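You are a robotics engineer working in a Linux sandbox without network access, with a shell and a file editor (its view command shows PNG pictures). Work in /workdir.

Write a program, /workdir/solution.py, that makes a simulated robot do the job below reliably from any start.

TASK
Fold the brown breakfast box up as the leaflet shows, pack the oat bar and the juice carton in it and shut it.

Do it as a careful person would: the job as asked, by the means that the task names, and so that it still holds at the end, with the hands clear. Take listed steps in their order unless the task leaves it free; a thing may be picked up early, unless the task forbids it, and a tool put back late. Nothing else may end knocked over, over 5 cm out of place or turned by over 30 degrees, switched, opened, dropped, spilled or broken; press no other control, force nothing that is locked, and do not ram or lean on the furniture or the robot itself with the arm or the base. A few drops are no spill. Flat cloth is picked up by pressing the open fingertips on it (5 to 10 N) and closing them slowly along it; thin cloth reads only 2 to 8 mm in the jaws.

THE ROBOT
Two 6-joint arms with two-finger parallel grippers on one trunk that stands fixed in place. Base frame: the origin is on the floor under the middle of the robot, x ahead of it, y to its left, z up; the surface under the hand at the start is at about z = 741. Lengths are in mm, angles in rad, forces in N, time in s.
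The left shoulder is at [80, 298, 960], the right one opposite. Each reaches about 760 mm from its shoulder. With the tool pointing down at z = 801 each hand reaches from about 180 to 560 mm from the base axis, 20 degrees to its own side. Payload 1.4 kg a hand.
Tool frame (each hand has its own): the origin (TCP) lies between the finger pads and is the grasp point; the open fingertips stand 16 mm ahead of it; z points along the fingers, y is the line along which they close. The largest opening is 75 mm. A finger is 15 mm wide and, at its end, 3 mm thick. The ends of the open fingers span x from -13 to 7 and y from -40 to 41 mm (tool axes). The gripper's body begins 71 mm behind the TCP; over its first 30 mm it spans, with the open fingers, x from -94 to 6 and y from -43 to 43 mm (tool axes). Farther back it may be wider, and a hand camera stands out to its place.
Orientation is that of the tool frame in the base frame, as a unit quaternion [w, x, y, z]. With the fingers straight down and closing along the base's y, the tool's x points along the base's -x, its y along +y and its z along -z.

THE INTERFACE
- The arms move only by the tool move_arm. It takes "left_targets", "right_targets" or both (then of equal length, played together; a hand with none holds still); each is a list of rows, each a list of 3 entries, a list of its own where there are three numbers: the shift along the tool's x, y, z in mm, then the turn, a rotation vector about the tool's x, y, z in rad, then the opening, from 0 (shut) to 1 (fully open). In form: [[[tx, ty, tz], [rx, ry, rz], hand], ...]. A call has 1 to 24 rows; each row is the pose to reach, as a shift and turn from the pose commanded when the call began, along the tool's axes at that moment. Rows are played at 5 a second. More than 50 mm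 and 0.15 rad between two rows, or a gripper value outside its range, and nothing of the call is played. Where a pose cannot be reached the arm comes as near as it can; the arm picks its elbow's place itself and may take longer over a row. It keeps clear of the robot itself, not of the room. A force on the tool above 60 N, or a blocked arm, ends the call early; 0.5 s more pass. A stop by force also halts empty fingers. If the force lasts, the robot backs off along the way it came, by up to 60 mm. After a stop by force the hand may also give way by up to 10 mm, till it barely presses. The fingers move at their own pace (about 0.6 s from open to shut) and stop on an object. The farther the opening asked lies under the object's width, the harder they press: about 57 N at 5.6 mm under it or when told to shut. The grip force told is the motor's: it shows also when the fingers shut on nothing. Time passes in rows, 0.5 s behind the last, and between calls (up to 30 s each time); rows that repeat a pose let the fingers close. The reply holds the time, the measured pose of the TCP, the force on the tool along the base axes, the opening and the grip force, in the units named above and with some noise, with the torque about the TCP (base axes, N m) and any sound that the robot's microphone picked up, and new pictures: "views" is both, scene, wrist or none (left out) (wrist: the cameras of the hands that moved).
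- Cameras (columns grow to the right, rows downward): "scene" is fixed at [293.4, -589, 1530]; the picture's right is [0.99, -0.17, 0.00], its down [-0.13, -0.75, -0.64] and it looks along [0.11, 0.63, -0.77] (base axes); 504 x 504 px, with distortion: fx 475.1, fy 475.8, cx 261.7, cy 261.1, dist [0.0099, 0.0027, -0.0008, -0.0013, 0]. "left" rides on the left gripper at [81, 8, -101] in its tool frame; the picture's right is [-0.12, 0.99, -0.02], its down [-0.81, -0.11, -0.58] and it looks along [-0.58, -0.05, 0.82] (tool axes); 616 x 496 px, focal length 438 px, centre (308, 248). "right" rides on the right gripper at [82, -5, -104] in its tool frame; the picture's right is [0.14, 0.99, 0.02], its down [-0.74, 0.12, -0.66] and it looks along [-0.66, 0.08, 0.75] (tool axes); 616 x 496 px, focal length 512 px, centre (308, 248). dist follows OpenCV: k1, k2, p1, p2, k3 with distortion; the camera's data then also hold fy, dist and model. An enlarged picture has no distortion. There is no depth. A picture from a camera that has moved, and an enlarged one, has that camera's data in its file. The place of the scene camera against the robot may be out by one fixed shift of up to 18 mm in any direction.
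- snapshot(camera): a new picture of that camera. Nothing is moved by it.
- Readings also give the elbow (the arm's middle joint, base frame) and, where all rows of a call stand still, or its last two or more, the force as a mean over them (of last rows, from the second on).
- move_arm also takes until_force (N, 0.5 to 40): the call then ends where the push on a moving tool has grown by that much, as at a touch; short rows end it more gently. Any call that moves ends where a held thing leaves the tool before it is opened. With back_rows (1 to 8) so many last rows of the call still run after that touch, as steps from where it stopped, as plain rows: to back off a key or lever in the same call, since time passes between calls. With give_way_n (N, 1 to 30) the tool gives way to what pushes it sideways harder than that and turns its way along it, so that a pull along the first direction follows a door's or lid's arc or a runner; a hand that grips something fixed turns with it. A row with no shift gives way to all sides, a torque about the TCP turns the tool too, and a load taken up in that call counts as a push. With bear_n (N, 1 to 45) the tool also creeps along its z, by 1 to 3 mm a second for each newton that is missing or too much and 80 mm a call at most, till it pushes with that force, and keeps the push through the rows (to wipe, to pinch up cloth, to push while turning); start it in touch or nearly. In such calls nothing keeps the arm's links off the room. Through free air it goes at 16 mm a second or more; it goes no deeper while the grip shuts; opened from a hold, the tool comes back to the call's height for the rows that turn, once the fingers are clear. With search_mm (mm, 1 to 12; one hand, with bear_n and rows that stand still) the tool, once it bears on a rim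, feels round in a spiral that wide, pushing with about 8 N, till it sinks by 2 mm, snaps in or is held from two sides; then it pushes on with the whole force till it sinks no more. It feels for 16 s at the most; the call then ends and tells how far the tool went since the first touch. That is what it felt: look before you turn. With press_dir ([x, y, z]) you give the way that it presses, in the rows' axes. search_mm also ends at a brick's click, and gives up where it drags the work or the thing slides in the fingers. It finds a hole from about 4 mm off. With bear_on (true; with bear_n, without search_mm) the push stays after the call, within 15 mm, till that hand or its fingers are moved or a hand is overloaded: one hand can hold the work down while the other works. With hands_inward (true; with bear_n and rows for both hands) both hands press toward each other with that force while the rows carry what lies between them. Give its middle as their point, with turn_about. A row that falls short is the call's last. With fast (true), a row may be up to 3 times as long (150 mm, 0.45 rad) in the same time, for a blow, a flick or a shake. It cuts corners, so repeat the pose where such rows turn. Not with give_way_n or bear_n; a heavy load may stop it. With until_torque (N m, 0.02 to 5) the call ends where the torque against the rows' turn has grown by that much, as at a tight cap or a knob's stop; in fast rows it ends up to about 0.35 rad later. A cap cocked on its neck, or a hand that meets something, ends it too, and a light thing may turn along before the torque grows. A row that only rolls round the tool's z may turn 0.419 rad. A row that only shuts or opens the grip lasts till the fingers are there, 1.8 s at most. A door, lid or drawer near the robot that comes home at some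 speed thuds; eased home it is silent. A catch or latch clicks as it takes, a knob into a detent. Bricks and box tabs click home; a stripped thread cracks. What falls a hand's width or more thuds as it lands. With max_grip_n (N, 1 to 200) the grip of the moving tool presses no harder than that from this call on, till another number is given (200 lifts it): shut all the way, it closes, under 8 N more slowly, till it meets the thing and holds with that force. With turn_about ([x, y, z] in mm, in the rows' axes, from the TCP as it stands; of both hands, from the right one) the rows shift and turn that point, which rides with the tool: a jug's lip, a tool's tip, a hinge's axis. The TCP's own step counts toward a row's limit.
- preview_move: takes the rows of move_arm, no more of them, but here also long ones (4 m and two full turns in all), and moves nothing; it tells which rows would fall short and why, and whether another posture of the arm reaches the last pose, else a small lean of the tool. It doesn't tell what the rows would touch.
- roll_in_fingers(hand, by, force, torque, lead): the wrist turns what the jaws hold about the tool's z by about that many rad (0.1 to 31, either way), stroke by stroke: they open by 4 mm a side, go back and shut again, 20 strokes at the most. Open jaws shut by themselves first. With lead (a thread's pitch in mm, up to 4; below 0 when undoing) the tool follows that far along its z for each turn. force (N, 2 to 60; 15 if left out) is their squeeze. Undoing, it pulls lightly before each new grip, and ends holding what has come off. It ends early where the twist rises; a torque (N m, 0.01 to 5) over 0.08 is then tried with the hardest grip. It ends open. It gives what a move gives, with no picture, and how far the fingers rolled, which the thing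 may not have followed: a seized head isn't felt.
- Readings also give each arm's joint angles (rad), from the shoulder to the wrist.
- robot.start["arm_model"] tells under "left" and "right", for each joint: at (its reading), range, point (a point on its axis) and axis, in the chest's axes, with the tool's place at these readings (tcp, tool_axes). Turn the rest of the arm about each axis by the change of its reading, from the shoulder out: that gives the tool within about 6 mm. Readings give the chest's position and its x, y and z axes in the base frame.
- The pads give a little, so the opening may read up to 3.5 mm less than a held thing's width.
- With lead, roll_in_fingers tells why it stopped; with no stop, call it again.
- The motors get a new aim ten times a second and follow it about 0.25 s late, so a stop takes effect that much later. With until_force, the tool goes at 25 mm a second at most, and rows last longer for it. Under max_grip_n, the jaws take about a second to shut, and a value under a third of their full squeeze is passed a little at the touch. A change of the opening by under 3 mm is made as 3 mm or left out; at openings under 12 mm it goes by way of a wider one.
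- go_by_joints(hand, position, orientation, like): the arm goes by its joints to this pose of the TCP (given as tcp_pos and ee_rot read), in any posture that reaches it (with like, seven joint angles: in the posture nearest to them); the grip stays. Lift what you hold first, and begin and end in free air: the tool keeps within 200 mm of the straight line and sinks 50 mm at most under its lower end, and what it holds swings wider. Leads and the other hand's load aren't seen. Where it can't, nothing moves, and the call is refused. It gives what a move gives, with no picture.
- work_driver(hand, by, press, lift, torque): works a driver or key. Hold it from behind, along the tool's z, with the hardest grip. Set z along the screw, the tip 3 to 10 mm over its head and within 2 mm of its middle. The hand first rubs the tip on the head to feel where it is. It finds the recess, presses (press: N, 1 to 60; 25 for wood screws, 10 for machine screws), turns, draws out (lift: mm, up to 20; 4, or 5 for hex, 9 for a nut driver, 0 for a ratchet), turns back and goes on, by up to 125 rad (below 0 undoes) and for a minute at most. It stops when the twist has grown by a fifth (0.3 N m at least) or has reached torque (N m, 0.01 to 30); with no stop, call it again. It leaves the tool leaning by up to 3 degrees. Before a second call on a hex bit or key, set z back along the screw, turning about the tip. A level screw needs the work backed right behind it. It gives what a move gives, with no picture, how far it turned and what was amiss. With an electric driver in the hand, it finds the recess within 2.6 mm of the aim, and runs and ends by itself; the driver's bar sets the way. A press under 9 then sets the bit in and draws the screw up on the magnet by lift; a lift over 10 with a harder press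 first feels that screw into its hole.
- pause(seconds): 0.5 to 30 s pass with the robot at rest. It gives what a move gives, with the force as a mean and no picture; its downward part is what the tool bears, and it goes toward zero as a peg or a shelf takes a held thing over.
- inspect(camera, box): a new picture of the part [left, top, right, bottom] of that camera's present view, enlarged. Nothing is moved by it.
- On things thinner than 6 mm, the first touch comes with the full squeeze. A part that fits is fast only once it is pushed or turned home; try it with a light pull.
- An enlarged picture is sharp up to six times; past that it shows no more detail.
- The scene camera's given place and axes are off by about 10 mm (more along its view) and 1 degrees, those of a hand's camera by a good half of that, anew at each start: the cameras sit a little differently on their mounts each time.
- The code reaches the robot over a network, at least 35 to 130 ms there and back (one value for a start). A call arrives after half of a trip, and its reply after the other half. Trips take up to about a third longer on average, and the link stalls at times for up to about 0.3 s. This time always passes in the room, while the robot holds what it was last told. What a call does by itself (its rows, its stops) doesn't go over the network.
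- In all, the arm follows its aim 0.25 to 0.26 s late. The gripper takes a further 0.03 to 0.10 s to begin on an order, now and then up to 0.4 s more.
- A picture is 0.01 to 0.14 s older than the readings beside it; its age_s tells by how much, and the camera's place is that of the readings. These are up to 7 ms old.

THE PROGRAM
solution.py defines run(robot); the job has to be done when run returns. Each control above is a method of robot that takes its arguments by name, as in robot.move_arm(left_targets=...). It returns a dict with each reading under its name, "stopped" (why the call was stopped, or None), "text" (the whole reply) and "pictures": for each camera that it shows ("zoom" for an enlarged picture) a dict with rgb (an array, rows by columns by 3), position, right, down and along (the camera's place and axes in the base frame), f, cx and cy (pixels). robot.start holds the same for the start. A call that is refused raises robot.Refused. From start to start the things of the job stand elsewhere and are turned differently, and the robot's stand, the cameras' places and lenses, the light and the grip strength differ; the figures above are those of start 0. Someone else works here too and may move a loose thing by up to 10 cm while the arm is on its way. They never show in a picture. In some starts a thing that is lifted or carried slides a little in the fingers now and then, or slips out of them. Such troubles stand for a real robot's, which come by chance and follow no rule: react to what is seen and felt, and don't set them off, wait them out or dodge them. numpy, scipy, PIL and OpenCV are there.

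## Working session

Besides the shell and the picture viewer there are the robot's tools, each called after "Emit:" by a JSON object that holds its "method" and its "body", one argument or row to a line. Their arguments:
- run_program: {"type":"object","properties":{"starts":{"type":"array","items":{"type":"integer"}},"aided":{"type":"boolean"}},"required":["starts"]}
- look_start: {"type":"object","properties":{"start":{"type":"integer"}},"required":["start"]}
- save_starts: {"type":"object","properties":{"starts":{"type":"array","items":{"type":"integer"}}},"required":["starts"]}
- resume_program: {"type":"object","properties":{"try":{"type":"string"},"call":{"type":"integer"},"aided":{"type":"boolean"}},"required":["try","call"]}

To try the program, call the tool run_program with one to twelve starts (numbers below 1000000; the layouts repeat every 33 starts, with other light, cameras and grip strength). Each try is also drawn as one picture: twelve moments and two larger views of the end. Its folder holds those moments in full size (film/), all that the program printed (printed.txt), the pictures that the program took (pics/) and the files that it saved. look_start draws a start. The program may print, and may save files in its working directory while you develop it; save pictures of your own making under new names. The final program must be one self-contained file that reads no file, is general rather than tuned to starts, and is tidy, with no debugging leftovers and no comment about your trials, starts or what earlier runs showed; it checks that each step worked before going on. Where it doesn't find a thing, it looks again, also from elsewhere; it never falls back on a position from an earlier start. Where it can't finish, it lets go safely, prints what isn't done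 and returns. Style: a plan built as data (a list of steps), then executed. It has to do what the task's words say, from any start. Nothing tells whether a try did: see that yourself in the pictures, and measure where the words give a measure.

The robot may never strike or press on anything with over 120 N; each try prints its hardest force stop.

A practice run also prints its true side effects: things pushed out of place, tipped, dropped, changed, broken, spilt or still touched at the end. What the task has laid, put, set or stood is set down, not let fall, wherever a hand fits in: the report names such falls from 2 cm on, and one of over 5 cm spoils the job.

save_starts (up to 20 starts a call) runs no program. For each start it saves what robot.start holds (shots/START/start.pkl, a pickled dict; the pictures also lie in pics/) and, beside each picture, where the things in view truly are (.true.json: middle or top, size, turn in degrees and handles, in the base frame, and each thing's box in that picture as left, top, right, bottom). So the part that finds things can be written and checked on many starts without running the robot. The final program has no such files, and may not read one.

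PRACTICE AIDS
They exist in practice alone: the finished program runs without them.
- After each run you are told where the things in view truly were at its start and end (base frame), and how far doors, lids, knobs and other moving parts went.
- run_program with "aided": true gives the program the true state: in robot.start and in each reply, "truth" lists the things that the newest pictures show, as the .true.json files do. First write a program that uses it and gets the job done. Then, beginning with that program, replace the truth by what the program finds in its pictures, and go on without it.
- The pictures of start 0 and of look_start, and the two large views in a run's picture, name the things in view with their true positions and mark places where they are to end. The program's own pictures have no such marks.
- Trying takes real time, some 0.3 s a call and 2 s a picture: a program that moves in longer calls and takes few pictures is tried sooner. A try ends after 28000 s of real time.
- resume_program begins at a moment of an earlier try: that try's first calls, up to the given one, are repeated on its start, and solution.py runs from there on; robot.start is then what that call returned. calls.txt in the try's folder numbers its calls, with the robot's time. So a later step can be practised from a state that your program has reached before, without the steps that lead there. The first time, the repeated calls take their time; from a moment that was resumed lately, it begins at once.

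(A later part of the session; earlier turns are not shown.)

Emit:
{"method": "run_program", "body": {
  "starts": [5,6,11,12,13,14,15,16,17,18,19,34],
  "aided": true
}}

```text
start 5: the program ran to its end; ended at 1262 s after 544 calls; force stops 0; side effects: none; picture: runs/110_start5/film.png
truly, at the start (base frame, mm): brown breakfast box middle [298.0, 51.0, 751.0], turned -116.0 degrees; oat bar middle [338.0, 349.0, 758.0], turned 143.0 degrees; brown breakfast box inside top [302.0, 49.0, 752.0], turned -116.0 degrees; juice carton middle [374.0, -335.0, 764.0], turned 155.0 degrees; brown breakfast box left outer wall middle [360.0, 179.0, 751.0], turned to 0.0 degrees (shut 90.0, open 0.0); brown breakfast box right back ear middle [329.0, -114.0, 751.0], turned to 0.0 degrees (shut 90.0, open 0.0); brown breakfast box left wall top middle [377.0, 213.0, 751.0], turned to 0.0 degrees (shut 90.0, open 0.0); brown breakfast box left inner wall middle [393.0, 247.0, 751.0], turned to 0.0 degrees (shut 90.0, open 0.0); brown breakfast box right outer wall middle [236.0, -78.0, 751.0], turned to 0.0 degrees (shut 90.0, open 0.0); brown breakfast box right wall top middle [219.0, -112.0, 751.0], turned to 0.0 degrees (shut 90.0, open 0.0); brown breakfast box left front ear middle [267.0, 216.0, 751.0], turned to -0.0 degrees (shut 90.0, open 0.0); brown breakfast box left back ear middle [447.0, 129.0, 751.0], turned to 0.0 degrees (shut 90.0, open 0.0); brown breakfast box right inner wall middle [203.0, -146.0, 751.0], turned to 0.0 degrees (shut 90.0, open 0.0); brown breakfast box right lid wing middle [426.0, -148.0, 751.0], turned to 0.0 degrees (shut 90.0, open 0.0); brown breakfast box back wall middle [389.0, 7.0, 751.0], turned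 to -0.0 degrees (shut 90.0, open 0.0); brown breakfast box front wall middle [207.0, 94.0, 751.0], turned to 0.0 degrees (shut 90.0, open 0.0)
truly, at the end (base frame, mm): brown breakfast box left wall top middle [444.0, 110.0, 820.0], turned to 83.2 degrees (shut 90.0, open 0.0); brown breakfast box left lid wing middle [444.0, 103.0, 791.0], turned to 89.1 degrees (shut 90.0, open 0.0); brown breakfast box right wall top middle [450.0, -100.0, 820.0], turned to 83.3 degrees (shut 90.0, open 0.0); brown breakfast box left outer wall middle [443.0, 114.0, 785.0], turned to 89.6 degrees (shut 90.0, open 0.0); brown breakfast box left inner wall middle [444.0, 107.0, 787.0], turned to 96.2 degrees (shut 90.0, open 0.0); brown breakfast box lid middle [447.0, 5.0, 817.0], turned to 90.9 degrees (shut 90.0, open 0.0); brown breakfast box right inner wall middle [450.0, -96.0, 786.0], turned to 96.1 degrees (shut 90.0, open 0.0); brown breakfast box right outer wall middle [450.0, -103.0, 785.0], turned to 89.6 degrees (shut 90.0, open 0.0); brown breakfast box front wall middle [380.0, 3.0, 785.0], turned to 89.2 degrees (shut 90.0, open 0.0); brown breakfast box tuck flap middle [383.0, 3.0, 784.0], turned to 88.7 degrees (shut 90.0, open 0.0); brown breakfast box back wall middle [513.0, 7.0, 785.0], turned to 91.1 degrees (shut 90.0, open 0.0); leaflet middle [784.0, 40.0, 882.0], turned -92.0 degrees
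truly, parts that move: brown breakfast box left outer wall turns from 90 (shut) to 0 (open) degrees: 0 at the start, -1.1 to 90.3 on the way, 89.6 at the end; brown breakfast box right back ear turns from 90 (shut) to 0 (open) degrees: 0 at the start, 0 to 143.4 on the way, 89.6 at the end; brown breakfast box left wall top turns from 90 (shut) to 0 (open) degrees: 0 at the start, 0 to 99.1 on the way, 83.2 at the end; brown breakfast box left inner wall turns from 90 (shut) to 0 (open) degrees: 0 at the start, 0 to 108.6 on the way, 96.2 at the end; brown breakfast box right outer wall turns from 90 (shut) to 0 (open) degrees: 0 at the start, -1.9 to 90.4 on the way, 89.6 at the end; brown breakfast box right wall top turns from 90 (shut) to 0 (open) degrees: 0 at the start, 0 to 95.3 on the way, 83.3 at the end; brown breakfast box left front ear turns from 90 (shut) to 0 (open) degrees: -0 at the start, -76.6 to 144.5 on the way, 89.6 at the end; brown breakfast box left back ear turns from 90 (shut) to 0 (open) degrees: 0 at the start, -1.1 to 140 on the way, 89.6 at the end
done 1815s

start 6: the program ran to its end; ended at 1040 s after 418 calls; force stops 0; side effects: togo right side is still touched; togo right inner is still touched; picture: runs/110_start6/film.png
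truly, at the start (base frame, mm): brown breakfast box middle [405.0, 51.0, 734.0], turned -86.0 degrees; oat bar middle [398.0, 422.0, 742.0], turned -111.0 degrees; brown breakfast box inside top [409.0, 51.0, 735.0], turned -86.0 degrees; juice carton middle [639.0, -189.0, 748.0], turned -176.0 degrees; brown breakfast box left front ear middle [297.0, 179.0, 734.0], turned to -0.0 degrees (shut 90.0, open 0.0); brown breakfast box left outer wall middle [396.0, 194.0, 734.0], turned to 0.0 degrees (shut 90.0, open 0.0); brown breakfast box left wall top middle [393.0, 231.0, 734.0], turned to 0.0 degrees (shut 90.0, open 0.0); brown breakfast box left inner wall middle [391.0, 269.0, 734.0], turned to 0.0 degrees (shut 90.0, open 0.0); brown breakfast box front wall middle [304.0, 45.0, 734.0], turned to 0.0 degrees (shut 90.0, open 0.0); brown breakfast box left back ear middle [496.0, 192.0, 734.0], turned to 0.0 degrees (shut 90.0, open 0.0); brown breakfast box back wall middle [506.0, 57.0, 734.0], turned to -0.0 degrees (shut 90.0, open 0.0); brown breakfast box right inner wall middle [418.0, -167.0, 734.0], turned to 0.0 degrees (shut 90.0, open 0.0); brown breakfast box right front ear middle [314.0, -90.0, 734.0], turned to -0.0 degrees (shut 90.0, open 0.0); brown breakfast box right outer wall middle [414.0, -92.0, 734.0], turned to 0.0 degrees (shut 90.0, open 0.0); brown breakfast box right wall top middle [416.0, -130.0, 734.0], turned to 0.0 degrees (shut 90.0, open 0.0); brown breakfast box left lid wing middle [598.0, 186.0, 734.0], turned to 0.0 degrees (shut 90.0, open 0.0)
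truly, at the end (base frame, mm): brown breakfast box middle [444.0, 2.0, 734.0], turned -92.0 degrees; oat bar middle [594.0, 333.0, 742.0], turned -176.0 degrees; brown breakfast box inside top [448.0, 2.0, 735.0], turned -92.0 degrees; juice carton middle [592.0, -342.0, 748.0], turned -94.0 degrees; brown breakfast box right inner wall middle [441.0, -100.0, 769.0], turned to 92.7 degrees (shut 90.0, open 0.0); brown breakfast box right outer wall middle [441.0, -106.0, 769.0], turned to 90.4 degrees (shut 90.0, open 0.0); brown breakfast box right front ear middle [405.0, -102.0, 767.0], turned to 89.9 degrees (shut 90.0, open 0.0); brown breakfast box right wall top middle [441.0, -102.0, 803.0], turned to 87.7 degrees (shut 90.0, open 0.0); brown breakfast box right back ear middle [480.0, -104.0, 769.0], turned to 90.0 degrees (shut 90.0, open 0.0); brown breakfast box front wall middle [378.0, 4.0, 768.0], turned to 90.4 degrees (shut 90.0, open 0.0); brown breakfast box left lid wing middle [523.0, 123.0, 869.0], turned to 0.0 degrees (shut 90.0, open 0.0); brown breakfast box right lid wing middle [516.0, -123.0, 869.0], turned to 0.0 degrees (shut 90.0, open 0.0); brown breakfast box back wall middle [513.0, 0.0, 769.0], turned to 86.3 degrees (shut 90.0, open 0.0); brown breakfast box left front ear middle [410.0, 114.0, 767.0], turned to 77.1 degrees (shut 90.0, open 0.0); brown breakfast box lid middle [519.0, 0.0, 868.0], turned to -0.0 degrees (shut 90.0, open 0.0); brown breakfast box left back ear middle [490.0, 119.0, 769.0], turned to 62.4 degrees (shut 90.0, open 0.0)
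truly, parts that move: brown breakfast box left front ear turns from 90 (shut) to 0 (open) degrees: -0 at the start, -76.3 to 143.9 on the way, 77.1 at the end; brown breakfast box left outer wall turns from 90 (shut) to 0 (open) degrees: 0 at the start, -1.7 to 13.4 on the way, 5.3 at the end; brown breakfast box left wall top turns from 90 (shut) to 0 (open) degrees: 0 at the start, -0.1 to 28.2 on the way, 21.2 at the end; brown breakfast box left inner wall turns from 90 (shut) to 0 (open) degrees: 0 at the start, -1.1 to 6.3 on the way, -1 at the end; brown breakfast box front wall turns from 90 (shut) to 0 (open) degrees: 0 at the start, -0.7 to 161.9 on the way, 90.4 at the end; brown breakfast box left back ear turns from 90 (shut) to 0 (open) degrees: 0 at the start, -1.3 to 122.7 on the way, 62.4 at the end; brown breakfast box back wall turns from 90 (shut) to 0 (open) degrees: -0 at the start, -0 to 95.1 on the way, 86.3 at the end; brown breakfast box right inner wall turns from 90 (shut) to 0 (open) degrees: 0 at the start, 0 to 110.3 on the way, 92.7 at the end
Could not roll the left side wall over its ears (attempt 1): the tabs did not click.
Could not roll the left side wall over its ears (attempt 2): the tabs did not click.
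Could not roll the left side wall over its ears (attempt 3): the tabs did not click.
TROUBLE 418 could not roll the left side wall over its ears ['carry_out:45']

start 11: the program ran to its end; ended at 1264 s after 548 calls; force stops 0; side effects: none; picture: runs/110_start11/film.png
truly, at the start (base frame, mm): brown breakfast box middle [428.0, 145.0, 748.0], turned -69.0 degrees; oat bar middle [471.0, 478.0, 756.0], turned 58.0 degrees; brown breakfast box inside top [432.0, 146.0, 750.0], turned -69.0 degrees; juice carton middle [371.0, -181.0, 762.0], turned 116.0 degrees; brown breakfast box right front ear middle [383.0, -17.0, 748.0], turned to -0.0 degrees (shut 90.0, open 0.0); brown breakfast box front wall middle [334.0, 109.0, 748.0], turned to 0.0 degrees (shut 90.0, open 0.0); brown breakfast box right outer wall middle [479.0, 11.0, 748.0], turned to 0.0 degrees (shut 90.0, open 0.0); brown breakfast box right wall top middle [492.0, -24.0, 748.0], turned to 0.0 degrees (shut 90.0, open 0.0); brown breakfast box left front ear middle [287.0, 236.0, 748.0], turned to -0.0 degrees (shut 90.0, open 0.0); brown breakfast box right inner wall middle [506.0, -59.0, 748.0], turned to 0.0 degrees (shut 90.0, open 0.0); brown breakfast box left inner wall middle [351.0, 349.0, 748.0], turned to 0.0 degrees (shut 90.0, open 0.0); brown breakfast box left wall top middle [364.0, 314.0, 748.0], turned to 0.0 degrees (shut 90.0, open 0.0); brown breakfast box left outer wall middle [377.0, 279.0, 748.0], turned to 0.0 degrees (shut 90.0, open 0.0); brown breakfast box right back ear middle [569.0, 54.0, 748.0], turned to 0.0 degrees (shut 90.0, open 0.0); brown breakfast box back wall middle [523.0, 181.0, 748.0], turned to -0.0 degrees (shut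 90.0, open 0.0); brown breakfast box left back ear middle [473.0, 307.0, 748.0], turned to 0.0 degrees (shut 90.0, open 0.0)
truly, at the end (base frame, mm): brown breakfast box right wall top middle [438.0, -104.0, 818.0], turned to 83.6 degrees (shut 90.0, open 0.0); brown breakfast box left wall top middle [425.0, 106.0, 818.0], turned to 83.2 degrees (shut 90.0, open 0.0); brown breakfast box right lid wing middle [437.0, -96.0, 791.0], turned to 89.1 degrees (shut 90.0, open 0.0); brown breakfast box right inner wall middle [438.0, -100.0, 784.0], turned to 95.8 degrees (shut 90.0, open 0.0); brown breakfast box right outer wall middle [439.0, -107.0, 783.0], turned to 89.6 degrees (shut 90.0, open 0.0); brown breakfast box left lid wing middle [424.0, 98.0, 791.0], turned to 89.1 degrees (shut 90.0, open 0.0); brown breakfast box lid middle [432.0, 1.0, 817.0], turned to 88.7 degrees (shut 90.0, open 0.0); brown breakfast box left inner wall middle [425.0, 102.0, 784.0], turned to 96.2 degrees (shut 90.0, open 0.0); brown breakfast box left outer wall middle [424.0, 109.0, 783.0], turned to 89.6 degrees (shut 90.0, open 0.0); brown breakfast box tuck flap middle [368.0, -3.0, 786.0], turned to 90.9 degrees (shut 90.0, open 0.0); brown breakfast box front wall middle [365.0, -4.0, 782.0], turned to 89.2 degrees (shut 90.0, open 0.0); brown breakfast box back wall middle [497.0, 5.0, 783.0], turned to 91.1 degrees (shut 90.0, open 0.0)
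truly, parts that move: brown breakfast box right front ear turns from 90 (shut) to 0 (open) degrees: -0 at the start, -76.2 to 139.1 on the way, 89.6 at the end; brown breakfast box front wall turns from 90 (shut) to 0 (open) degrees: 0 at the start, 0 to 161.9 on the way, 89.2 at the end; brown breakfast box right outer wall turns from 90 (shut) to 0 (open) degrees: 0 at the start, -1.6 to 90.4 on the way, 89.6 at the end; brown breakfast box right wall top turns from 90 (shut) to 0 (open) degrees: 0 at the start, 0 to 96.5 on the way, 83.6 at the end; brown breakfast box left front ear turns from 90 (shut) to 0 (open) degrees: -0 at the start, -76.2 to 147.6 on the way, 89.6 at the end; brown breakfast box right inner wall turns from 90 (shut) to 0 (open) degrees: 0 at the start, 0 to 111.5 on the way, 95.8 at the end; brown breakfast box left inner wall turns from 90 (shut) to 0 (open) degrees: 0 at the start, 0 to 108.8 on the way, 96.2 at the end; brown breakfast box left wall top turns from 90 (shut) to 0 (open) degrees: 0 at the start, 0 to 98.7 on the way, 83.2 at the end
done 1835s

start 12: the program ran to its end; ended at 1199 s after 527 calls; force stops 0; side effects: togo juice broken; picture: runs/110_start12/film.png
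truly, at the start (base frame, mm): brown breakfast box middle [393.0, 104.0, 743.0], turned -89.0 degrees; oat bar middle [391.0, -240.0, 751.0], turned -13.0 degrees; brown breakfast box inside top [397.0, 104.0, 745.0], turned -89.0 degrees; juice carton middle [257.0, 445.0, 756.0], turned 154.0 degrees; brown breakfast box right front ear middle [297.0, -33.0, 743.0], turned to -0.0 degrees (shut 90.0, open 0.0); brown breakfast box right outer wall middle [396.0, -39.0, 743.0], turned to 0.0 degrees (shut 90.0, open 0.0); brown breakfast box front wall middle [293.0, 102.0, 743.0], turned to 0.0 degrees (shut 90.0, open 0.0); brown breakfast box right wall top middle [397.0, -77.0, 743.0], turned to 0.0 degrees (shut 90.0, open 0.0); brown breakfast box left wall top middle [390.0, 284.0, 743.0], turned to 0.0 degrees (shut 90.0, open 0.0); brown breakfast box right inner wall middle [398.0, -114.0, 743.0], turned to 0.0 degrees (shut 90.0, open 0.0); brown breakfast box left inner wall middle [389.0, 322.0, 743.0], turned to 0.0 degrees (shut 90.0, open 0.0); brown breakfast box left outer wall middle [390.0, 247.0, 743.0], turned to 0.0 degrees (shut 90.0, open 0.0); brown breakfast box left front ear middle [291.0, 236.0, 743.0], turned to -0.0 degrees (shut 90.0, open 0.0); brown breakfast box left back ear middle [490.0, 241.0, 743.0], turned to 0.0 degrees (shut 90.0, open 0.0); brown breakfast box right back ear middle [496.0, -29.0, 743.0], turned to 0.0 degrees (shut 90.0, open 0.0); brown breakfast box back wall middle [495.0, 106.0, 743.0], turned to -0.0 degrees (shut 90.0, open 0.0)
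truly, at the end (base frame, mm): brown breakfast box left wall top middle [430.0, 107.0, 813.0], turned to 85.1 degrees (shut 90.0, open 0.0); brown breakfast box right wall top middle [442.0, -103.0, 813.0], turned to 83.4 degrees (shut 90.0, open 0.0); brown breakfast box left lid wing middle [431.0, 99.0, 784.0], turned to 89.1 degrees (shut 90.0, open 0.0); brown breakfast box left inner wall middle [430.0, 103.0, 779.0], turned to 94.3 degrees (shut 90.0, open 0.0); brown breakfast box left outer wall middle [430.0, 110.0, 778.0], turned to 89.6 degrees (shut 90.0, open 0.0); brown breakfast box lid middle [436.0, 2.0, 810.0], turned to 91.0 degrees (shut 90.0, open 0.0); brown breakfast box right lid wing middle [442.0, -95.0, 784.0], turned to 89.1 degrees (shut 90.0, open 0.0); brown breakfast box right inner wall middle [442.0, -99.0, 779.0], turned to 95.9 degrees (shut 90.0, open 0.0); brown breakfast box right outer wall middle [442.0, -106.0, 778.0], turned to 89.6 degrees (shut 90.0, open 0.0); brown breakfast box front wall middle [369.0, -2.0, 778.0], turned to 89.3 degrees (shut 90.0, open 0.0); brown breakfast box tuck flap middle [372.0, -2.0, 777.0], turned to 88.7 degrees (shut 90.0, open 0.0); brown breakfast box back wall middle [502.0, 6.0, 778.0], turned to 91.1 degrees (shut 90.0, open 0.0); leaflet middle [814.0, 191.0, 875.0], turned -83.0 degrees
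truly, parts that move: brown breakfast box right front ear turns from 90 (shut) to 0 (open) degrees: -0 at the start, -76 to 143.6 on the way, 89.6 at the end; brown breakfast box right outer wall turns from 90 (shut) to 0 (open) degrees: 0 at the start, -2.3 to 90.4 on the way, 89.6 at the end; brown breakfast box front wall turns from 90 (shut) to 0 (open) degrees: 0 at the start, -0.6 to 161.8 on the way, 89.3 at the end; brown breakfast box right wall top turns from 90 (shut) to 0 (open) degrees: 0 at the start, 0 to 95.7 on the way, 83.4 at the end; brown breakfast box left wall top turns from 90 (shut) to 0 (open) degrees: 0 at the start, 0 to 98.5 on the way, 85.1 at the end; brown breakfast box right inner wall turns from 90 (shut) to 0 (open) degrees: 0 at the start, 0 to 107.3 on the way, 95.9 at the end; brown breakfast box left inner wall turns from 90 (shut) to 0 (open) degrees: 0 at the start, 0 to 107.1 on the way, 94.3 at the end; brown breakfast box left outer wall turns from 90 (shut) to 0 (open) degrees: 0 at the start, -1.1 to 90.4 on the way, 89.6 at the end
done 1765s

start 13: the program ran to its end; ended at 1194 s after 532 calls; force stops 0; side effects: none; picture: runs/110_start13/film.png
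truly, at the start (base frame, mm): brown breakfast box middle [352.0, -46.0, 735.0], turned -90.0 degrees; oat bar middle [434.0, 348.0, 742.0], turned -64.0 degrees; brown breakfast box inside top [356.0, -46.0, 736.0], turned -90.0 degrees; juice carton middle [430.0, -437.0, 750.0], turned -149.0 degrees; brown breakfast box right front ear middle [254.0, -181.0, 735.0], turned to -0.0 degrees (shut 90.0, open 0.0); brown breakfast box left front ear middle [252.0, 89.0, 735.0], turned to -0.0 degrees (shut 90.0, open 0.0); brown breakfast box right outer wall middle [353.0, -189.0, 735.0], turned to 0.0 degrees (shut 90.0, open 0.0); brown breakfast box right wall top middle [354.0, -226.0, 735.0], turned to 0.0 degrees (shut 90.0, open 0.0); brown breakfast box right inner wall middle [354.0, -264.0, 735.0], turned to 0.0 degrees (shut 90.0, open 0.0); brown breakfast box left outer wall middle [351.0, 97.0, 735.0], turned to 0.0 degrees (shut 90.0, open 0.0); brown breakfast box left wall top middle [351.0, 135.0, 735.0], turned to 0.0 degrees (shut 90.0, open 0.0); brown breakfast box front wall middle [252.0, -46.0, 735.0], turned to 0.0 degrees (shut 90.0, open 0.0); brown breakfast box left inner wall middle [351.0, 173.0, 735.0], turned to 0.0 degrees (shut 90.0, open 0.0); brown breakfast box right back ear middle [453.0, -180.0, 735.0], turned to 0.0 degrees (shut 90.0, open 0.0); brown breakfast box left back ear middle [451.0, 90.0, 735.0], turned to 0.0 degrees (shut 90.0, open 0.0); brown breakfast box back wall middle [453.0, -45.0, 735.0], turned to -0.0 degrees (shut 90.0, open 0.0)
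truly, at the end (base frame, mm): brown breakfast box right wall top middle [425.0, -88.0, 804.0], turned to 87.7 degrees (shut 90.0, open 0.0); brown breakfast box left wall top middle [433.0, 123.0, 804.0], turned to 83.5 degrees (shut 90.0, open 0.0); brown breakfast box right lid wing middle [425.0, -80.0, 775.0], turned to 89.1 degrees (shut 90.0, open 0.0); brown breakfast box right inner wall middle [425.0, -84.0, 770.0], turned to 91.7 degrees (shut 90.0, open 0.0); brown breakfast box right outer wall middle [425.0, -91.0, 769.0], turned to 89.6 degrees (shut 90.0, open 0.0); brown breakfast box lid middle [429.0, 17.0, 801.0], turned to 91.0 degrees (shut 90.0, open 0.0); brown breakfast box left lid wing middle [433.0, 115.0, 775.0], turned to 89.1 degrees (shut 90.0, open 0.0); brown breakfast box left inner wall middle [433.0, 119.0, 770.0], turned to 95.9 degrees (shut 90.0, open 0.0); brown breakfast box left outer wall middle [433.0, 126.0, 769.0], turned to 89.6 degrees (shut 90.0, open 0.0); brown breakfast box front wall middle [362.0, 20.0, 769.0], turned to 89.3 degrees (shut 90.0, open 0.0); brown breakfast box tuck flap middle [365.0, 20.0, 768.0], turned to 88.7 degrees (shut 90.0, open 0.0); brown breakfast box back wall middle [495.0, 15.0, 769.0], turned to 91.1 degrees (shut 90.0, open 0.0); leaflet middle [825.0, -43.0, 866.0], turned -90.0 degrees
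truly, parts that move: brown breakfast box right front ear turns from 90 (shut) to 0 (open) degrees: -0 at the start, -75.5 to 137.3 on the way, 89.6 at the end; brown breakfast box left front ear turns from 90 (shut) to 0 (open) degrees: -0 at the start, -75.5 to 144.8 on the way, 89.6 at the end; brown breakfast box right outer wall turns from 90 (shut) to 0 (open) degrees: 0 at the start, -2.2 to 90.4 on the way, 89.6 at the end; brown breakfast box right wall top turns from 90 (shut) to 0 (open) degrees: 0 at the start, 0 to 93.2 on the way, 87.7 at the end; brown breakfast box right inner wall turns from 90 (shut) to 0 (open) degrees: 0 at the start, 0 to 110.3 on the way, 91.7 at the end; brown breakfast box left outer wall turns from 90 (shut) to 0 (open) degrees: 0 at the start, -1 to 90.3 on the way, 89.6 at the end; brown breakfast box left wall top turns from 90 (shut) to 0 (open) degrees: 0 at the start, 0 to 99.2 on the way, 83.5 at the end; brown breakfast box front wall turns from 90 (shut) to 0 (open) degrees: 0 at the start, -0.8 to 161.7 on the way, 89.3 at the end
done 1773s

start 14: the program ran to its end; ended at 1152 s after 509 calls; force stops 0; side effects: none; picture: runs/110_start14/film.png
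truly, at the start (base frame, mm): brown breakfast box middle [395.0, -9.0, 735.0], turned -78.0 degrees; oat bar middle [488.0, 352.0, 742.0], turned 100.0 degrees; brown breakfast box inside top [399.0, -8.0, 736.0], turned -78.0 degrees; juice carton middle [348.0, -344.0, 749.0], turned -83.0 degrees; brown breakfast box left outer wall middle [366.0, 131.0, 735.0], turned to 0.0 degrees (shut 90.0, open 0.0); brown breakfast box left front ear middle [270.0, 102.0, 735.0], turned to -0.0 degrees (shut 90.0, open 0.0); brown breakfast box left wall top middle [358.0, 168.0, 735.0], turned to 0.0 degrees (shut 90.0, open 0.0); brown breakfast box left inner wall middle [350.0, 204.0, 735.0], turned to 0.0 degrees (shut 90.0, open 0.0); brown breakfast box front wall middle [297.0, -30.0, 735.0], turned to 0.0 degrees (shut 90.0, open 0.0); brown breakfast box left back ear middle [465.0, 144.0, 735.0], turned to 0.0 degrees (shut 90.0, open 0.0); brown breakfast box back wall middle [494.0, 12.0, 735.0], turned to -0.0 degrees (shut 90.0, open 0.0); brown breakfast box left lid wing middle [567.0, 153.0, 735.0], turned to 0.0 degrees (shut 90.0, open 0.0); brown breakfast box right front ear middle [325.0, -162.0, 735.0], turned to -0.0 degrees (shut 90.0, open 0.0); brown breakfast box right outer wall middle [425.0, -149.0, 735.0], turned to 0.0 degrees (shut 90.0, open 0.0); brown breakfast box lid middle [591.0, 32.0, 735.0], turned to -0.0 degrees (shut 90.0, open 0.0); brown breakfast box right back ear middle [521.0, -121.0, 735.0], turned to 0.0 degrees (shut 90.0, open 0.0)
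truly, at the end (base frame, mm): brown breakfast box right wall top middle [473.0, -102.0, 804.0], turned to 84.4 degrees (shut 90.0, open 0.0); brown breakfast box left wall top middle [451.0, 107.0, 804.0], turned to 90.1 degrees (shut 90.0, open 0.0); brown breakfast box right lid wing middle [472.0, -94.0, 777.0], turned to 89.1 degrees (shut 90.0, open 0.0); brown breakfast box right front ear middle [436.0, -106.0, 768.0], turned to 89.6 degrees (shut 90.0, open 0.0); brown breakfast box right inner wall middle [473.0, -98.0, 770.0], turned to 95.0 degrees (shut 90.0, open 0.0); brown breakfast box left lid wing middle [451.0, 100.0, 777.0], turned to 89.1 degrees (shut 90.0, open 0.0); brown breakfast box right outer wall middle [473.0, -105.0, 769.0], turned to 89.6 degrees (shut 90.0, open 0.0); brown breakfast box lid middle [462.0, 3.0, 803.0], turned to 89.5 degrees (shut 90.0, open 0.0); brown breakfast box left front ear middle [414.0, 103.0, 768.0], turned to 89.6 degrees (shut 90.0, open 0.0); brown breakfast box left inner wall middle [451.0, 104.0, 770.0], turned to 89.3 degrees (shut 90.0, open 0.0); brown breakfast box left outer wall middle [450.0, 111.0, 769.0], turned to 89.6 degrees (shut 90.0, open 0.0); brown breakfast box tuck flap middle [398.0, -4.0, 771.0], turned to 90.1 degrees (shut 90.0, open 0.0); brown breakfast box front wall middle [395.0, -4.0, 769.0], turned to 89.2 degrees (shut 90.0, open 0.0); brown breakfast box back wall middle [527.0, 10.0, 769.0], turned to 91.1 degrees (shut 90.0, open 0.0)
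truly, parts that move: brown breakfast box left outer wall turns from 90 (shut) to 0 (open) degrees: 0 at the start, -1.1 to 90.3 on the way, 89.6 at the end; brown breakfast box left front ear turns from 90 (shut) to 0 (open) degrees: -0 at the start, -75.3 to 147.3 on the way, 89.6 at the end; brown breakfast box left wall top turns from 90 (shut) to 0 (open) degrees: 0 at the start, -0.1 to 98.8 on the way, 90.1 at the end; brown breakfast box left inner wall turns from 90 (shut) to 0 (open) degrees: 0 at the start, 0 to 108.7 on the way, 89.3 at the end; brown breakfast box front wall turns from 90 (shut) to 0 (open) degrees: 0 at the start, -1.7 to 161.6 on the way, 89.2 at the end; brown breakfast box left back ear turns from 90 (shut) to 0 (open) degrees: 0 at the start, -0.7 to 138.2 on the way, 89.6 at the end; brown breakfast box back wall turns from 90 (shut) to 0 (open) degrees: -0 at the start, -0.1 to 95.4 on the way, 91.1 at the end; brown breakfast box left lid wing turns from 90 (shut) to 0 (open) degrees: 0 at the start, 0 to 89.1 on the way, 89.1 at the end
done 1689s

start 15: the program ran to its end; ended at 1174 s after 516 calls; force stops 0; side effects: none; picture: runs/110_start15/film.png
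truly, at the start (base frame, mm): brown breakfast box middle [437.0, 48.0, 746.0], turned -135.0 degrees; oat bar middle [627.0, 366.0, 754.0], turned 53.0 degrees; brown breakfast box inside top [440.0, 45.0, 747.0], turned -135.0 degrees; juice carton middle [343.0, -207.0, 761.0], turned 122.0 degrees; brown breakfast box right inner wall middle [282.0, -105.0, 746.0], turned to 0.0 degrees (shut 90.0, open 0.0); brown breakfast box right lid wing middle [491.0, -182.0, 746.0], turned to 0.0 degrees (shut 90.0, open 0.0); brown breakfast box right back ear middle [411.0, -118.0, 746.0], turned to 0.0 degrees (shut 90.0, open 0.0); brown breakfast box right wall top middle [308.0, -79.0, 746.0], turned to 0.0 degrees (shut 90.0, open 0.0); brown breakfast box left front ear middle [464.0, 213.0, 746.0], turned to -0.0 degrees (shut 90.0, open 0.0); brown breakfast box right outer wall middle [335.0, -53.0, 746.0], turned to 0.0 degrees (shut 90.0, open 0.0)
truly, at the end (base frame, mm): brown breakfast box left wall top middle [432.0, 125.0, 815.0], turned to 83.3 degrees (shut 90.0, open 0.0); brown breakfast box right wall top middle [433.0, -86.0, 816.0], turned to 81.4 degrees (shut 90.0, open 0.0); brown breakfast box left lid wing middle [432.0, 117.0, 787.0], turned to 89.1 degrees (shut 90.0, open 0.0); brown breakfast box left inner wall middle [432.0, 121.0, 782.0], turned to 96.0 degrees (shut 90.0, open 0.0); brown breakfast box left outer wall middle [432.0, 128.0, 781.0], turned to 89.6 degrees (shut 90.0, open 0.0); brown breakfast box right lid wing middle [433.0, -78.0, 787.0], turned to 89.2 degrees (shut 90.0, open 0.0); brown breakfast box right inner wall middle [433.0, -82.0, 782.0], turned to 98.0 degrees (shut 90.0, open 0.0); brown breakfast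 box lid middle [433.0, 19.0, 813.0], turned to 90.9 degrees (shut 90.0, open 0.0); brown breakfast box right outer wall middle [433.0, -89.0, 781.0], turned to 89.7 degrees (shut 90.0, open 0.0); brown breakfast box front wall middle [365.0, 19.0, 780.0], turned to 89.2 degrees (shut 90.0, open 0.0); brown breakfast box tuck flap middle [368.0, 19.0, 779.0], turned to 88.7 degrees (shut 90.0, open 0.0); brown breakfast box back wall middle [498.0, 20.0, 781.0], turned to 91.1 degrees (shut 90.0, open 0.0)
truly, parts that move: brown breakfast box right inner wall turns from 90 (shut) to 0 (open) degrees: 0 at the start, 0 to 105.6 on the way, 98 at the end; brown breakfast box right lid wing turns from 90 (shut) to 0 (open) degrees: 0 at the start, -0.5 to 92.2 on the way, 89.2 at the end; brown breakfast box right back ear turns from 90 (shut) to 0 (open) degrees: 0 at the start, 0 to 145.1 on the way, 89.6 at the end; brown breakfast box right wall top turns from 90 (shut) to 0 (open) degrees: 0 at the start, 0 to 91.4 on the way, 81.4 at the end; brown breakfast box left front ear turns from 90 (shut) to 0 (open) degrees: -0 at the start, -75.8 to 144.6 on the way, 89.6 at the end; brown breakfast box right outer wall turns from 90 (shut) to 0 (open) degrees: 0 at the start, -2.2 to 90.4 on the way, 89.7 at the end; brown breakfast box front wall turns from 90 (shut) to 0 (open) degrees: 0 at the start, 0 to 161.7 on the way, 89.2 at the end; brown breakfast box left outer wall turns from 90 (shut) to 0 (open) degrees: 0 at the start, -1 to 90.4 on the way, 89.6 at the end
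done 1747s

start 16: the program ran to its end; ended at 1177 s after 527 calls; force stops 0; side effects: none; picture: runs/110_start16/film.png
truly, at the start (base frame, mm): brown breakfast box middle [339.0, -93.0, 733.0], turned -90.0 degrees; oat bar middle [369.0, 262.0, 740.0], turned -113.0 degrees; brown breakfast box inside top [343.0, -93.0, 734.0], turned -90.0 degrees; juice carton middle [493.0, -380.0, 747.0], turned 143.0 degrees; brown breakfast box left front ear middle [238.0, 41.0, 733.0], turned to -0.0 degrees (shut 90.0, open 0.0); brown breakfast box left outer wall middle [338.0, 50.0, 733.0], turned to 0.0 degrees (shut 90.0, open 0.0); brown breakfast box left wall top middle [338.0, 88.0, 733.0], turned to 0.0 degrees (shut 90.0, open 0.0); brown breakfast box left inner wall middle [337.0, 125.0, 733.0], turned to 0.0 degrees (shut 90.0, open 0.0); brown breakfast box front wall middle [238.0, -94.0, 733.0], turned to 0.0 degrees (shut 90.0, open 0.0); brown breakfast box left back ear middle [438.0, 43.0, 733.0], turned to 0.0 degrees (shut 90.0, open 0.0); brown breakfast box back wall middle [440.0, -92.0, 733.0], turned to -0.0 degrees (shut 90.0, open 0.0); brown breakfast box left lid wing middle [540.0, 31.0, 733.0], turned to 0.0 degrees (shut 90.0, open 0.0); brown breakfast box right inner wall middle [341.0, -311.0, 733.0], turned to 0.0 degrees (shut 90.0, open 0.0); brown breakfast box right front ear middle [241.0, -229.0, 733.0], turned to -0.0 degrees (shut 90.0, open 0.0); brown breakfast box right outer wall middle [340.0, -236.0, 733.0], turned to 0.0 degrees (shut 90.0, open 0.0); brown breakfast box lid middle [540.0, -92.0, 733.0], turned to -0.0 degrees (shut 90.0, open 0.0)
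truly, at the end (base frame, mm): brown breakfast box right wall top middle [438.0, -96.0, 802.0], turned to 82.0 degrees (shut 90.0, open 0.0); brown breakfast box left wall top middle [433.0, 115.0, 802.0], turned to 85.5 degrees (shut 90.0, open 0.0); brown breakfast box right lid wing middle [438.0, -88.0, 773.0], turned to 89.1 degrees (shut 90.0, open 0.0); brown breakfast box left lid wing middle [433.0, 107.0, 773.0], turned to 89.1 degrees (shut 90.0, open 0.0); brown breakfast box right inner wall middle [438.0, -92.0, 769.0], turned to 97.4 degrees (shut 90.0, open 0.0); brown breakfast box right outer wall middle [438.0, -99.0, 767.0], turned to 89.7 degrees (shut 90.0, open 0.0); brown breakfast box left front ear middle [396.0, 114.0, 766.0], turned to 89.6 degrees (shut 90.0, open 0.0); brown breakfast box left inner wall middle [433.0, 111.0, 768.0], turned to 93.9 degrees (shut 90.0, open 0.0); brown breakfast box left outer wall middle [433.0, 118.0, 767.0], turned to 89.6 degrees (shut 90.0, open 0.0); brown breakfast box lid middle [436.0, 9.0, 799.0], turned to 91.0 degrees (shut 90.0, open 0.0); brown breakfast box front wall middle [368.0, 8.0, 767.0], turned to 89.3 degrees (shut 90.0, open 0.0); brown breakfast box tuck flap middle [372.0, 8.0, 766.0], turned to 88.7 degrees (shut 90.0, open 0.0); brown breakfast box back wall middle [501.0, 11.0, 767.0], turned to 91.1 degrees (shut 90.0, open 0.0); leaflet middle [790.0, -153.0, 864.0], turned -95.0 degrees
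truly, parts that move: brown breakfast box left front ear turns from 90 (shut) to 0 (open) degrees: -0 at the start, -76.3 to 146.2 on the way, 89.6 at the end; brown breakfast box left outer wall turns from 90 (shut) to 0 (open) degrees: 0 at the start, 0 to 90.4 on the way, 89.6 at the end; brown breakfast box left wall top turns from 90 (shut) to 0 (open) degrees: 0 at the start, 0 to 99.4 on the way, 85.5 at the end; brown breakfast box left inner wall turns from 90 (shut) to 0 (open) degrees: 0 at the start, 0 to 108 on the way, 93.9 at the end; brown breakfast box front wall turns from 90 (shut) to 0 (open) degrees: 0 at the start, 0 to 161.9 on the way, 89.3 at the end; brown breakfast box left back ear turns from 90 (shut) to 0 (open) degrees: 0 at the start, -1.2 to 138.8 on the way, 89.6 at the end; brown breakfast box back wall turns from 90 (shut) to 0 (open) degrees: -0 at the start, -0 to 95.2 on the way, 91.1 at the end; brown breakfast box left lid wing turns from 90 (shut) to 0 (open) degrees: 0 at the start, 0 to 94.7 on the way, 89.1 at the end
Could not pack the oat bar (attempt 1): the oat bar does not show in the box.
done 1781s

start 17: the program ran to its end; ended at 1249 s after 537 calls; force stops 0; side effects: none; picture: runs/110_start17/film.png
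truly, at the start (base frame, mm): brown breakfast box middle [303.0, -57.0, 742.0], turned -92.0 degrees; oat bar middle [318.0, 307.0, 750.0], turned 170.0 degrees; brown breakfast box inside top [307.0, -57.0, 744.0], turned -92.0 degrees; juice carton middle [439.0, -327.0, 757.0], turned 2.0 degrees; brown breakfast box left outer wall middle [309.0, 86.0, 742.0], turned to 0.0 degrees (shut 90.0, open 0.0); brown breakfast box right outer wall middle [298.0, -199.0, 742.0], turned to 0.0 degrees (shut 90.0, open 0.0); brown breakfast box right wall top middle [297.0, -237.0, 742.0], turned to 0.0 degrees (shut 90.0, open 0.0); brown breakfast box left wall top middle [310.0, 124.0, 742.0], turned to 0.0 degrees (shut 90.0, open 0.0); brown breakfast box right inner wall middle [296.0, -275.0, 742.0], turned to 0.0 degrees (shut 90.0, open 0.0); brown breakfast box right back ear middle [398.0, -195.0, 742.0], turned to 0.0 degrees (shut 90.0, open 0.0); brown breakfast box left back ear middle [408.0, 75.0, 742.0], turned to 0.0 degrees (shut 90.0, open 0.0); brown breakfast box left inner wall middle [311.0, 161.0, 742.0], turned to 0.0 degrees (shut 90.0, open 0.0); brown breakfast box left front ear middle [209.0, 82.0, 742.0], turned to -0.0 degrees (shut 90.0, open 0.0); brown breakfast box right front ear middle [199.0, -188.0, 742.0], turned to -0.0 degrees (shut 90.0, open 0.0); brown breakfast box back wall middle [405.0, -60.0, 742.0], turned to -0.0 degrees (shut 90.0, open 0.0); brown breakfast box right lid wing middle [500.0, -187.0, 742.0], turned to 0.0 degrees (shut 90.0, open 0.0)
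truly, at the end (base frame, mm): brown breakfast box right wall top middle [445.0, -95.0, 811.0], turned to 87.4 degrees (shut 90.0, open 0.0); brown breakfast box left wall top middle [437.0, 115.0, 812.0], turned to 80.4 degrees (shut 90.0, open 0.0); brown breakfast box right lid wing middle [445.0, -87.0, 783.0], turned to 89.1 degrees (shut 90.0, open 0.0); brown breakfast box right front ear middle [409.0, -96.0, 776.0], turned to 89.6 degrees (shut 90.0, open 0.0); brown breakfast box right inner wall middle [445.0, -91.0, 778.0], turned to 92.0 degrees (shut 90.0, open 0.0); brown breakfast box right outer wall middle [446.0, -98.0, 777.0], turned to 89.6 degrees (shut 90.0, open 0.0); brown breakfast box lid middle [442.0, 10.0, 809.0], turned to 91.0 degrees (shut 90.0, open 0.0); brown breakfast box left lid wing middle [438.0, 107.0, 783.0], turned to 89.2 degrees (shut 90.0, open 0.0); brown breakfast box left front ear middle [400.0, 114.0, 776.0], turned to 89.6 degrees (shut 90.0, open 0.0); brown breakfast box left inner wall middle [437.0, 111.0, 778.0], turned to 98.9 degrees (shut 90.0, open 0.0); brown breakfast box left outer wall middle [437.0, 119.0, 777.0], turned to 89.7 degrees (shut 90.0, open 0.0); brown breakfast box front wall middle [374.0, 7.0, 776.0], turned to 89.3 degrees (shut 90.0, open 0.0); brown breakfast box tuck flap middle [377.0, 8.0, 775.0], turned to 88.7 degrees (shut 90.0, open 0.0); brown breakfast box back wall middle [507.0, 13.0, 777.0], turned to 91.1 degrees (shut 90.0, open 0.0); leaflet middle [758.0, -65.0, 873.0], turned -93.0 degrees
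truly, parts that move: brown breakfast box left outer wall turns from 90 (shut) to 0 (open) degrees: 0 at the start, -0.3 to 90.4 on the way, 89.7 at the end; brown breakfast box right outer wall turns from 90 (shut) to 0 (open) degrees: 0 at the start, -1.8 to 90.4 on the way, 89.6 at the end; brown breakfast box right wall top turns from 90 (shut) to 0 (open) degrees: 0 at the start, 0 to 94.9 on the way, 87.4 at the end; brown breakfast box left wall top turns from 90 (shut) to 0 (open) degrees: 0 at the start, 0 to 98.5 on the way, 80.4 at the end; brown breakfast box right inner wall turns from 90 (shut) to 0 (open) degrees: 0 at the start, 0 to 110.2 on the way, 92 at the end; brown breakfast box right back ear turns from 90 (shut) to 0 (open) degrees: 0 at the start, 0 to 139.6 on the way, 89.6 at the end; brown breakfast box left back ear turns from 90 (shut) to 0 (open) degrees: 0 at the start, -1.1 to 142.4 on the way, 89.6 at the end; brown breakfast box left inner wall turns from 90 (shut) to 0 (open) degrees: 0 at the start, 0 to 110.1 on the way, 98.9 at the end
done 1853s

start 18: the program ran to its end; ended at 1151 s after 511 calls; force stops 0; side effects: none; picture: runs/110_start18/film.png
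truly, at the start (base frame, mm): brown breakfast box middle [359.0, 132.0, 740.0], turned -102.0 degrees; oat bar middle [291.0, 489.0, 748.0], turned -36.0 degrees; brown breakfast box inside top [363.0, 132.0, 742.0], turned -102.0 degrees; juice carton middle [449.0, -300.0, 755.0], turned -154.0 degrees; brown breakfast box left front ear middle [291.0, 286.0, 740.0], turned to -0.0 degrees (shut 90.0, open 0.0); brown breakfast box left outer wall middle [390.0, 272.0, 740.0], turned to 0.0 degrees (shut 90.0, open 0.0); brown breakfast box front wall middle [261.0, 154.0, 740.0], turned to 0.0 degrees (shut 90.0, open 0.0); brown breakfast box left wall top middle [398.0, 309.0, 740.0], turned to 0.0 degrees (shut 90.0, open 0.0); brown breakfast box left inner wall middle [406.0, 345.0, 740.0], turned to 0.0 degrees (shut 90.0, open 0.0); brown breakfast box left back ear middle [486.0, 243.0, 740.0], turned to 0.0 degrees (shut 90.0, open 0.0); brown breakfast box back wall middle [458.0, 111.0, 740.0], turned to -0.0 degrees (shut 90.0, open 0.0); brown breakfast box right front ear middle [233.0, 22.0, 740.0], turned to -0.0 degrees (shut 90.0, open 0.0); brown breakfast box right outer wall middle [328.0, -7.0, 740.0], turned to 0.0 degrees (shut 90.0, open 0.0); brown breakfast box left lid wing middle [582.0, 209.0, 740.0], turned to 0.0 degrees (shut 90.0, open 0.0); brown breakfast box right inner wall middle [312.0, -81.0, 740.0], turned to 0.0 degrees (shut 90.0, open 0.0); brown breakfast box right wall top middle [320.0, -44.0, 740.0], turned to 0.0 degrees (shut 90.0, open 0.0)
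truly, at the end (base frame, mm): brown breakfast box left wall top middle [424.0, 116.0, 809.0], turned to 84.1 degrees (shut 90.0, open 0.0); brown breakfast box left lid wing middle [424.0, 108.0, 781.0], turned to 89.1 degrees (shut 90.0, open 0.0); brown breakfast box right wall top middle [438.0, -94.0, 810.0], turned to 83.3 degrees (shut 90.0, open 0.0); brown breakfast box left inner wall middle [424.0, 112.0, 776.0], turned to 95.3 degrees (shut 90.0, open 0.0); brown breakfast box left outer wall middle [424.0, 119.0, 775.0], turned to 89.6 degrees (shut 90.0, open 0.0); brown breakfast box lid middle [431.0, 11.0, 807.0], turned to 90.3 degrees (shut 90.0, open 0.0); brown breakfast box right lid wing middle [437.0, -87.0, 781.0], turned to 89.1 degrees (shut 90.0, open 0.0); brown breakfast box right inner wall middle [438.0, -91.0, 776.0], turned to 96.1 degrees (shut 90.0, open 0.0); brown breakfast box right outer wall middle [438.0, -98.0, 775.0], turned to 89.6 degrees (shut 90.0, open 0.0); brown breakfast box tuck flap middle [367.0, 6.0, 775.0], turned to 89.4 degrees (shut 90.0, open 0.0); brown breakfast box front wall middle [364.0, 6.0, 774.0], turned to 89.2 degrees (shut 90.0, open 0.0); brown breakfast box back wall middle [497.0, 15.0, 775.0], turned to 91.1 degrees (shut 90.0, open 0.0); leaflet middle [807.0, 110.0, 871.0], turned -87.0 degrees
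truly, parts that move: brown breakfast box left front ear turns from 90 (shut) to 0 (open) degrees: -0 at the start, -76.3 to 145.6 on the way, 89.6 at the end; brown breakfast box left outer wall turns from 90 (shut) to 0 (open) degrees: 0 at the start, 0 to 90.4 on the way, 89.6 at the end; brown breakfast box front wall turns from 90 (shut) to 0 (open) degrees: 0 at the start, -0.6 to 161.9 on the way, 89.2 at the end; brown breakfast box left wall top turns from 90 (shut) to 0 (open) degrees: 0 at the start, 0 to 99.4 on the way, 84.1 at the end; brown breakfast box left inner wall turns from 90 (shut) to 0 (open) degrees: 0 at the start, 0 to 109 on the way, 95.3 at the end; brown breakfast box left back ear turns from 90 (shut) to 0 (open) degrees: 0 at the start, -2.1 to 140.2 on the way, 89.6 at the end; brown breakfast box back wall turns from 90 (shut) to 0 (open) degrees: -0 at the start, -0 to 95 on the way, 91.1 at the end; brown breakfast box right front ear turns from 90 (shut) to 0 (open) degrees: -0 at the start, -76.3 to 140.5 on the way, 89.6 at the end
done 1731s

start 19: the program ran to its end; ended at 1142 s after 515 calls; force stops 0; side effects: none; picture: runs/110_start19/film.png
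truly, at the start (base frame, mm): brown breakfast box middle [339.0, 2.0, 742.0], turned -72.0 degrees; oat bar middle [406.0, 315.0, 751.0], turned -179.0 degrees; brown breakfast box inside top [343.0, 3.0, 744.0], turned -72.0 degrees; juice carton middle [358.0, -423.0, 757.0], turned -161.0 degrees; brown breakfast box left outer wall middle [295.0, 138.0, 742.0], turned to 0.0 degrees (shut 90.0, open 0.0); brown breakfast box left wall top middle [283.0, 174.0, 742.0], turned to 0.0 degrees (shut 90.0, open 0.0); brown breakfast box left back ear middle [392.0, 161.0, 742.0], turned to 0.0 degrees (shut 90.0, open 0.0); brown breakfast box left front ear middle [203.0, 100.0, 742.0], turned to -0.0 degrees (shut 90.0, open 0.0); brown breakfast box left inner wall middle [272.0, 209.0, 742.0], turned to 0.0 degrees (shut 90.0, open 0.0); brown breakfast box back wall middle [435.0, 33.0, 742.0], turned to -0.0 degrees (shut 90.0, open 0.0); brown breakfast box front wall middle [243.0, -29.0, 742.0], turned to 0.0 degrees (shut 90.0, open 0.0); brown breakfast box left lid wing middle [493.0, 181.0, 742.0], turned to 0.0 degrees (shut 90.0, open 0.0); brown breakfast box lid middle [530.0, 63.0, 742.0], turned to -0.0 degrees (shut 90.0, open 0.0); brown breakfast box right outer wall middle [383.0, -134.0, 742.0], turned to 0.0 degrees (shut 90.0, open 0.0); brown breakfast box right back ear middle [475.0, -96.0, 742.0], turned to 0.0 degrees (shut 90.0, open 0.0); brown breakfast box right front ear middle [285.0, -157.0, 742.0], turned to -0.0 degrees (shut 90.0, open 0.0)
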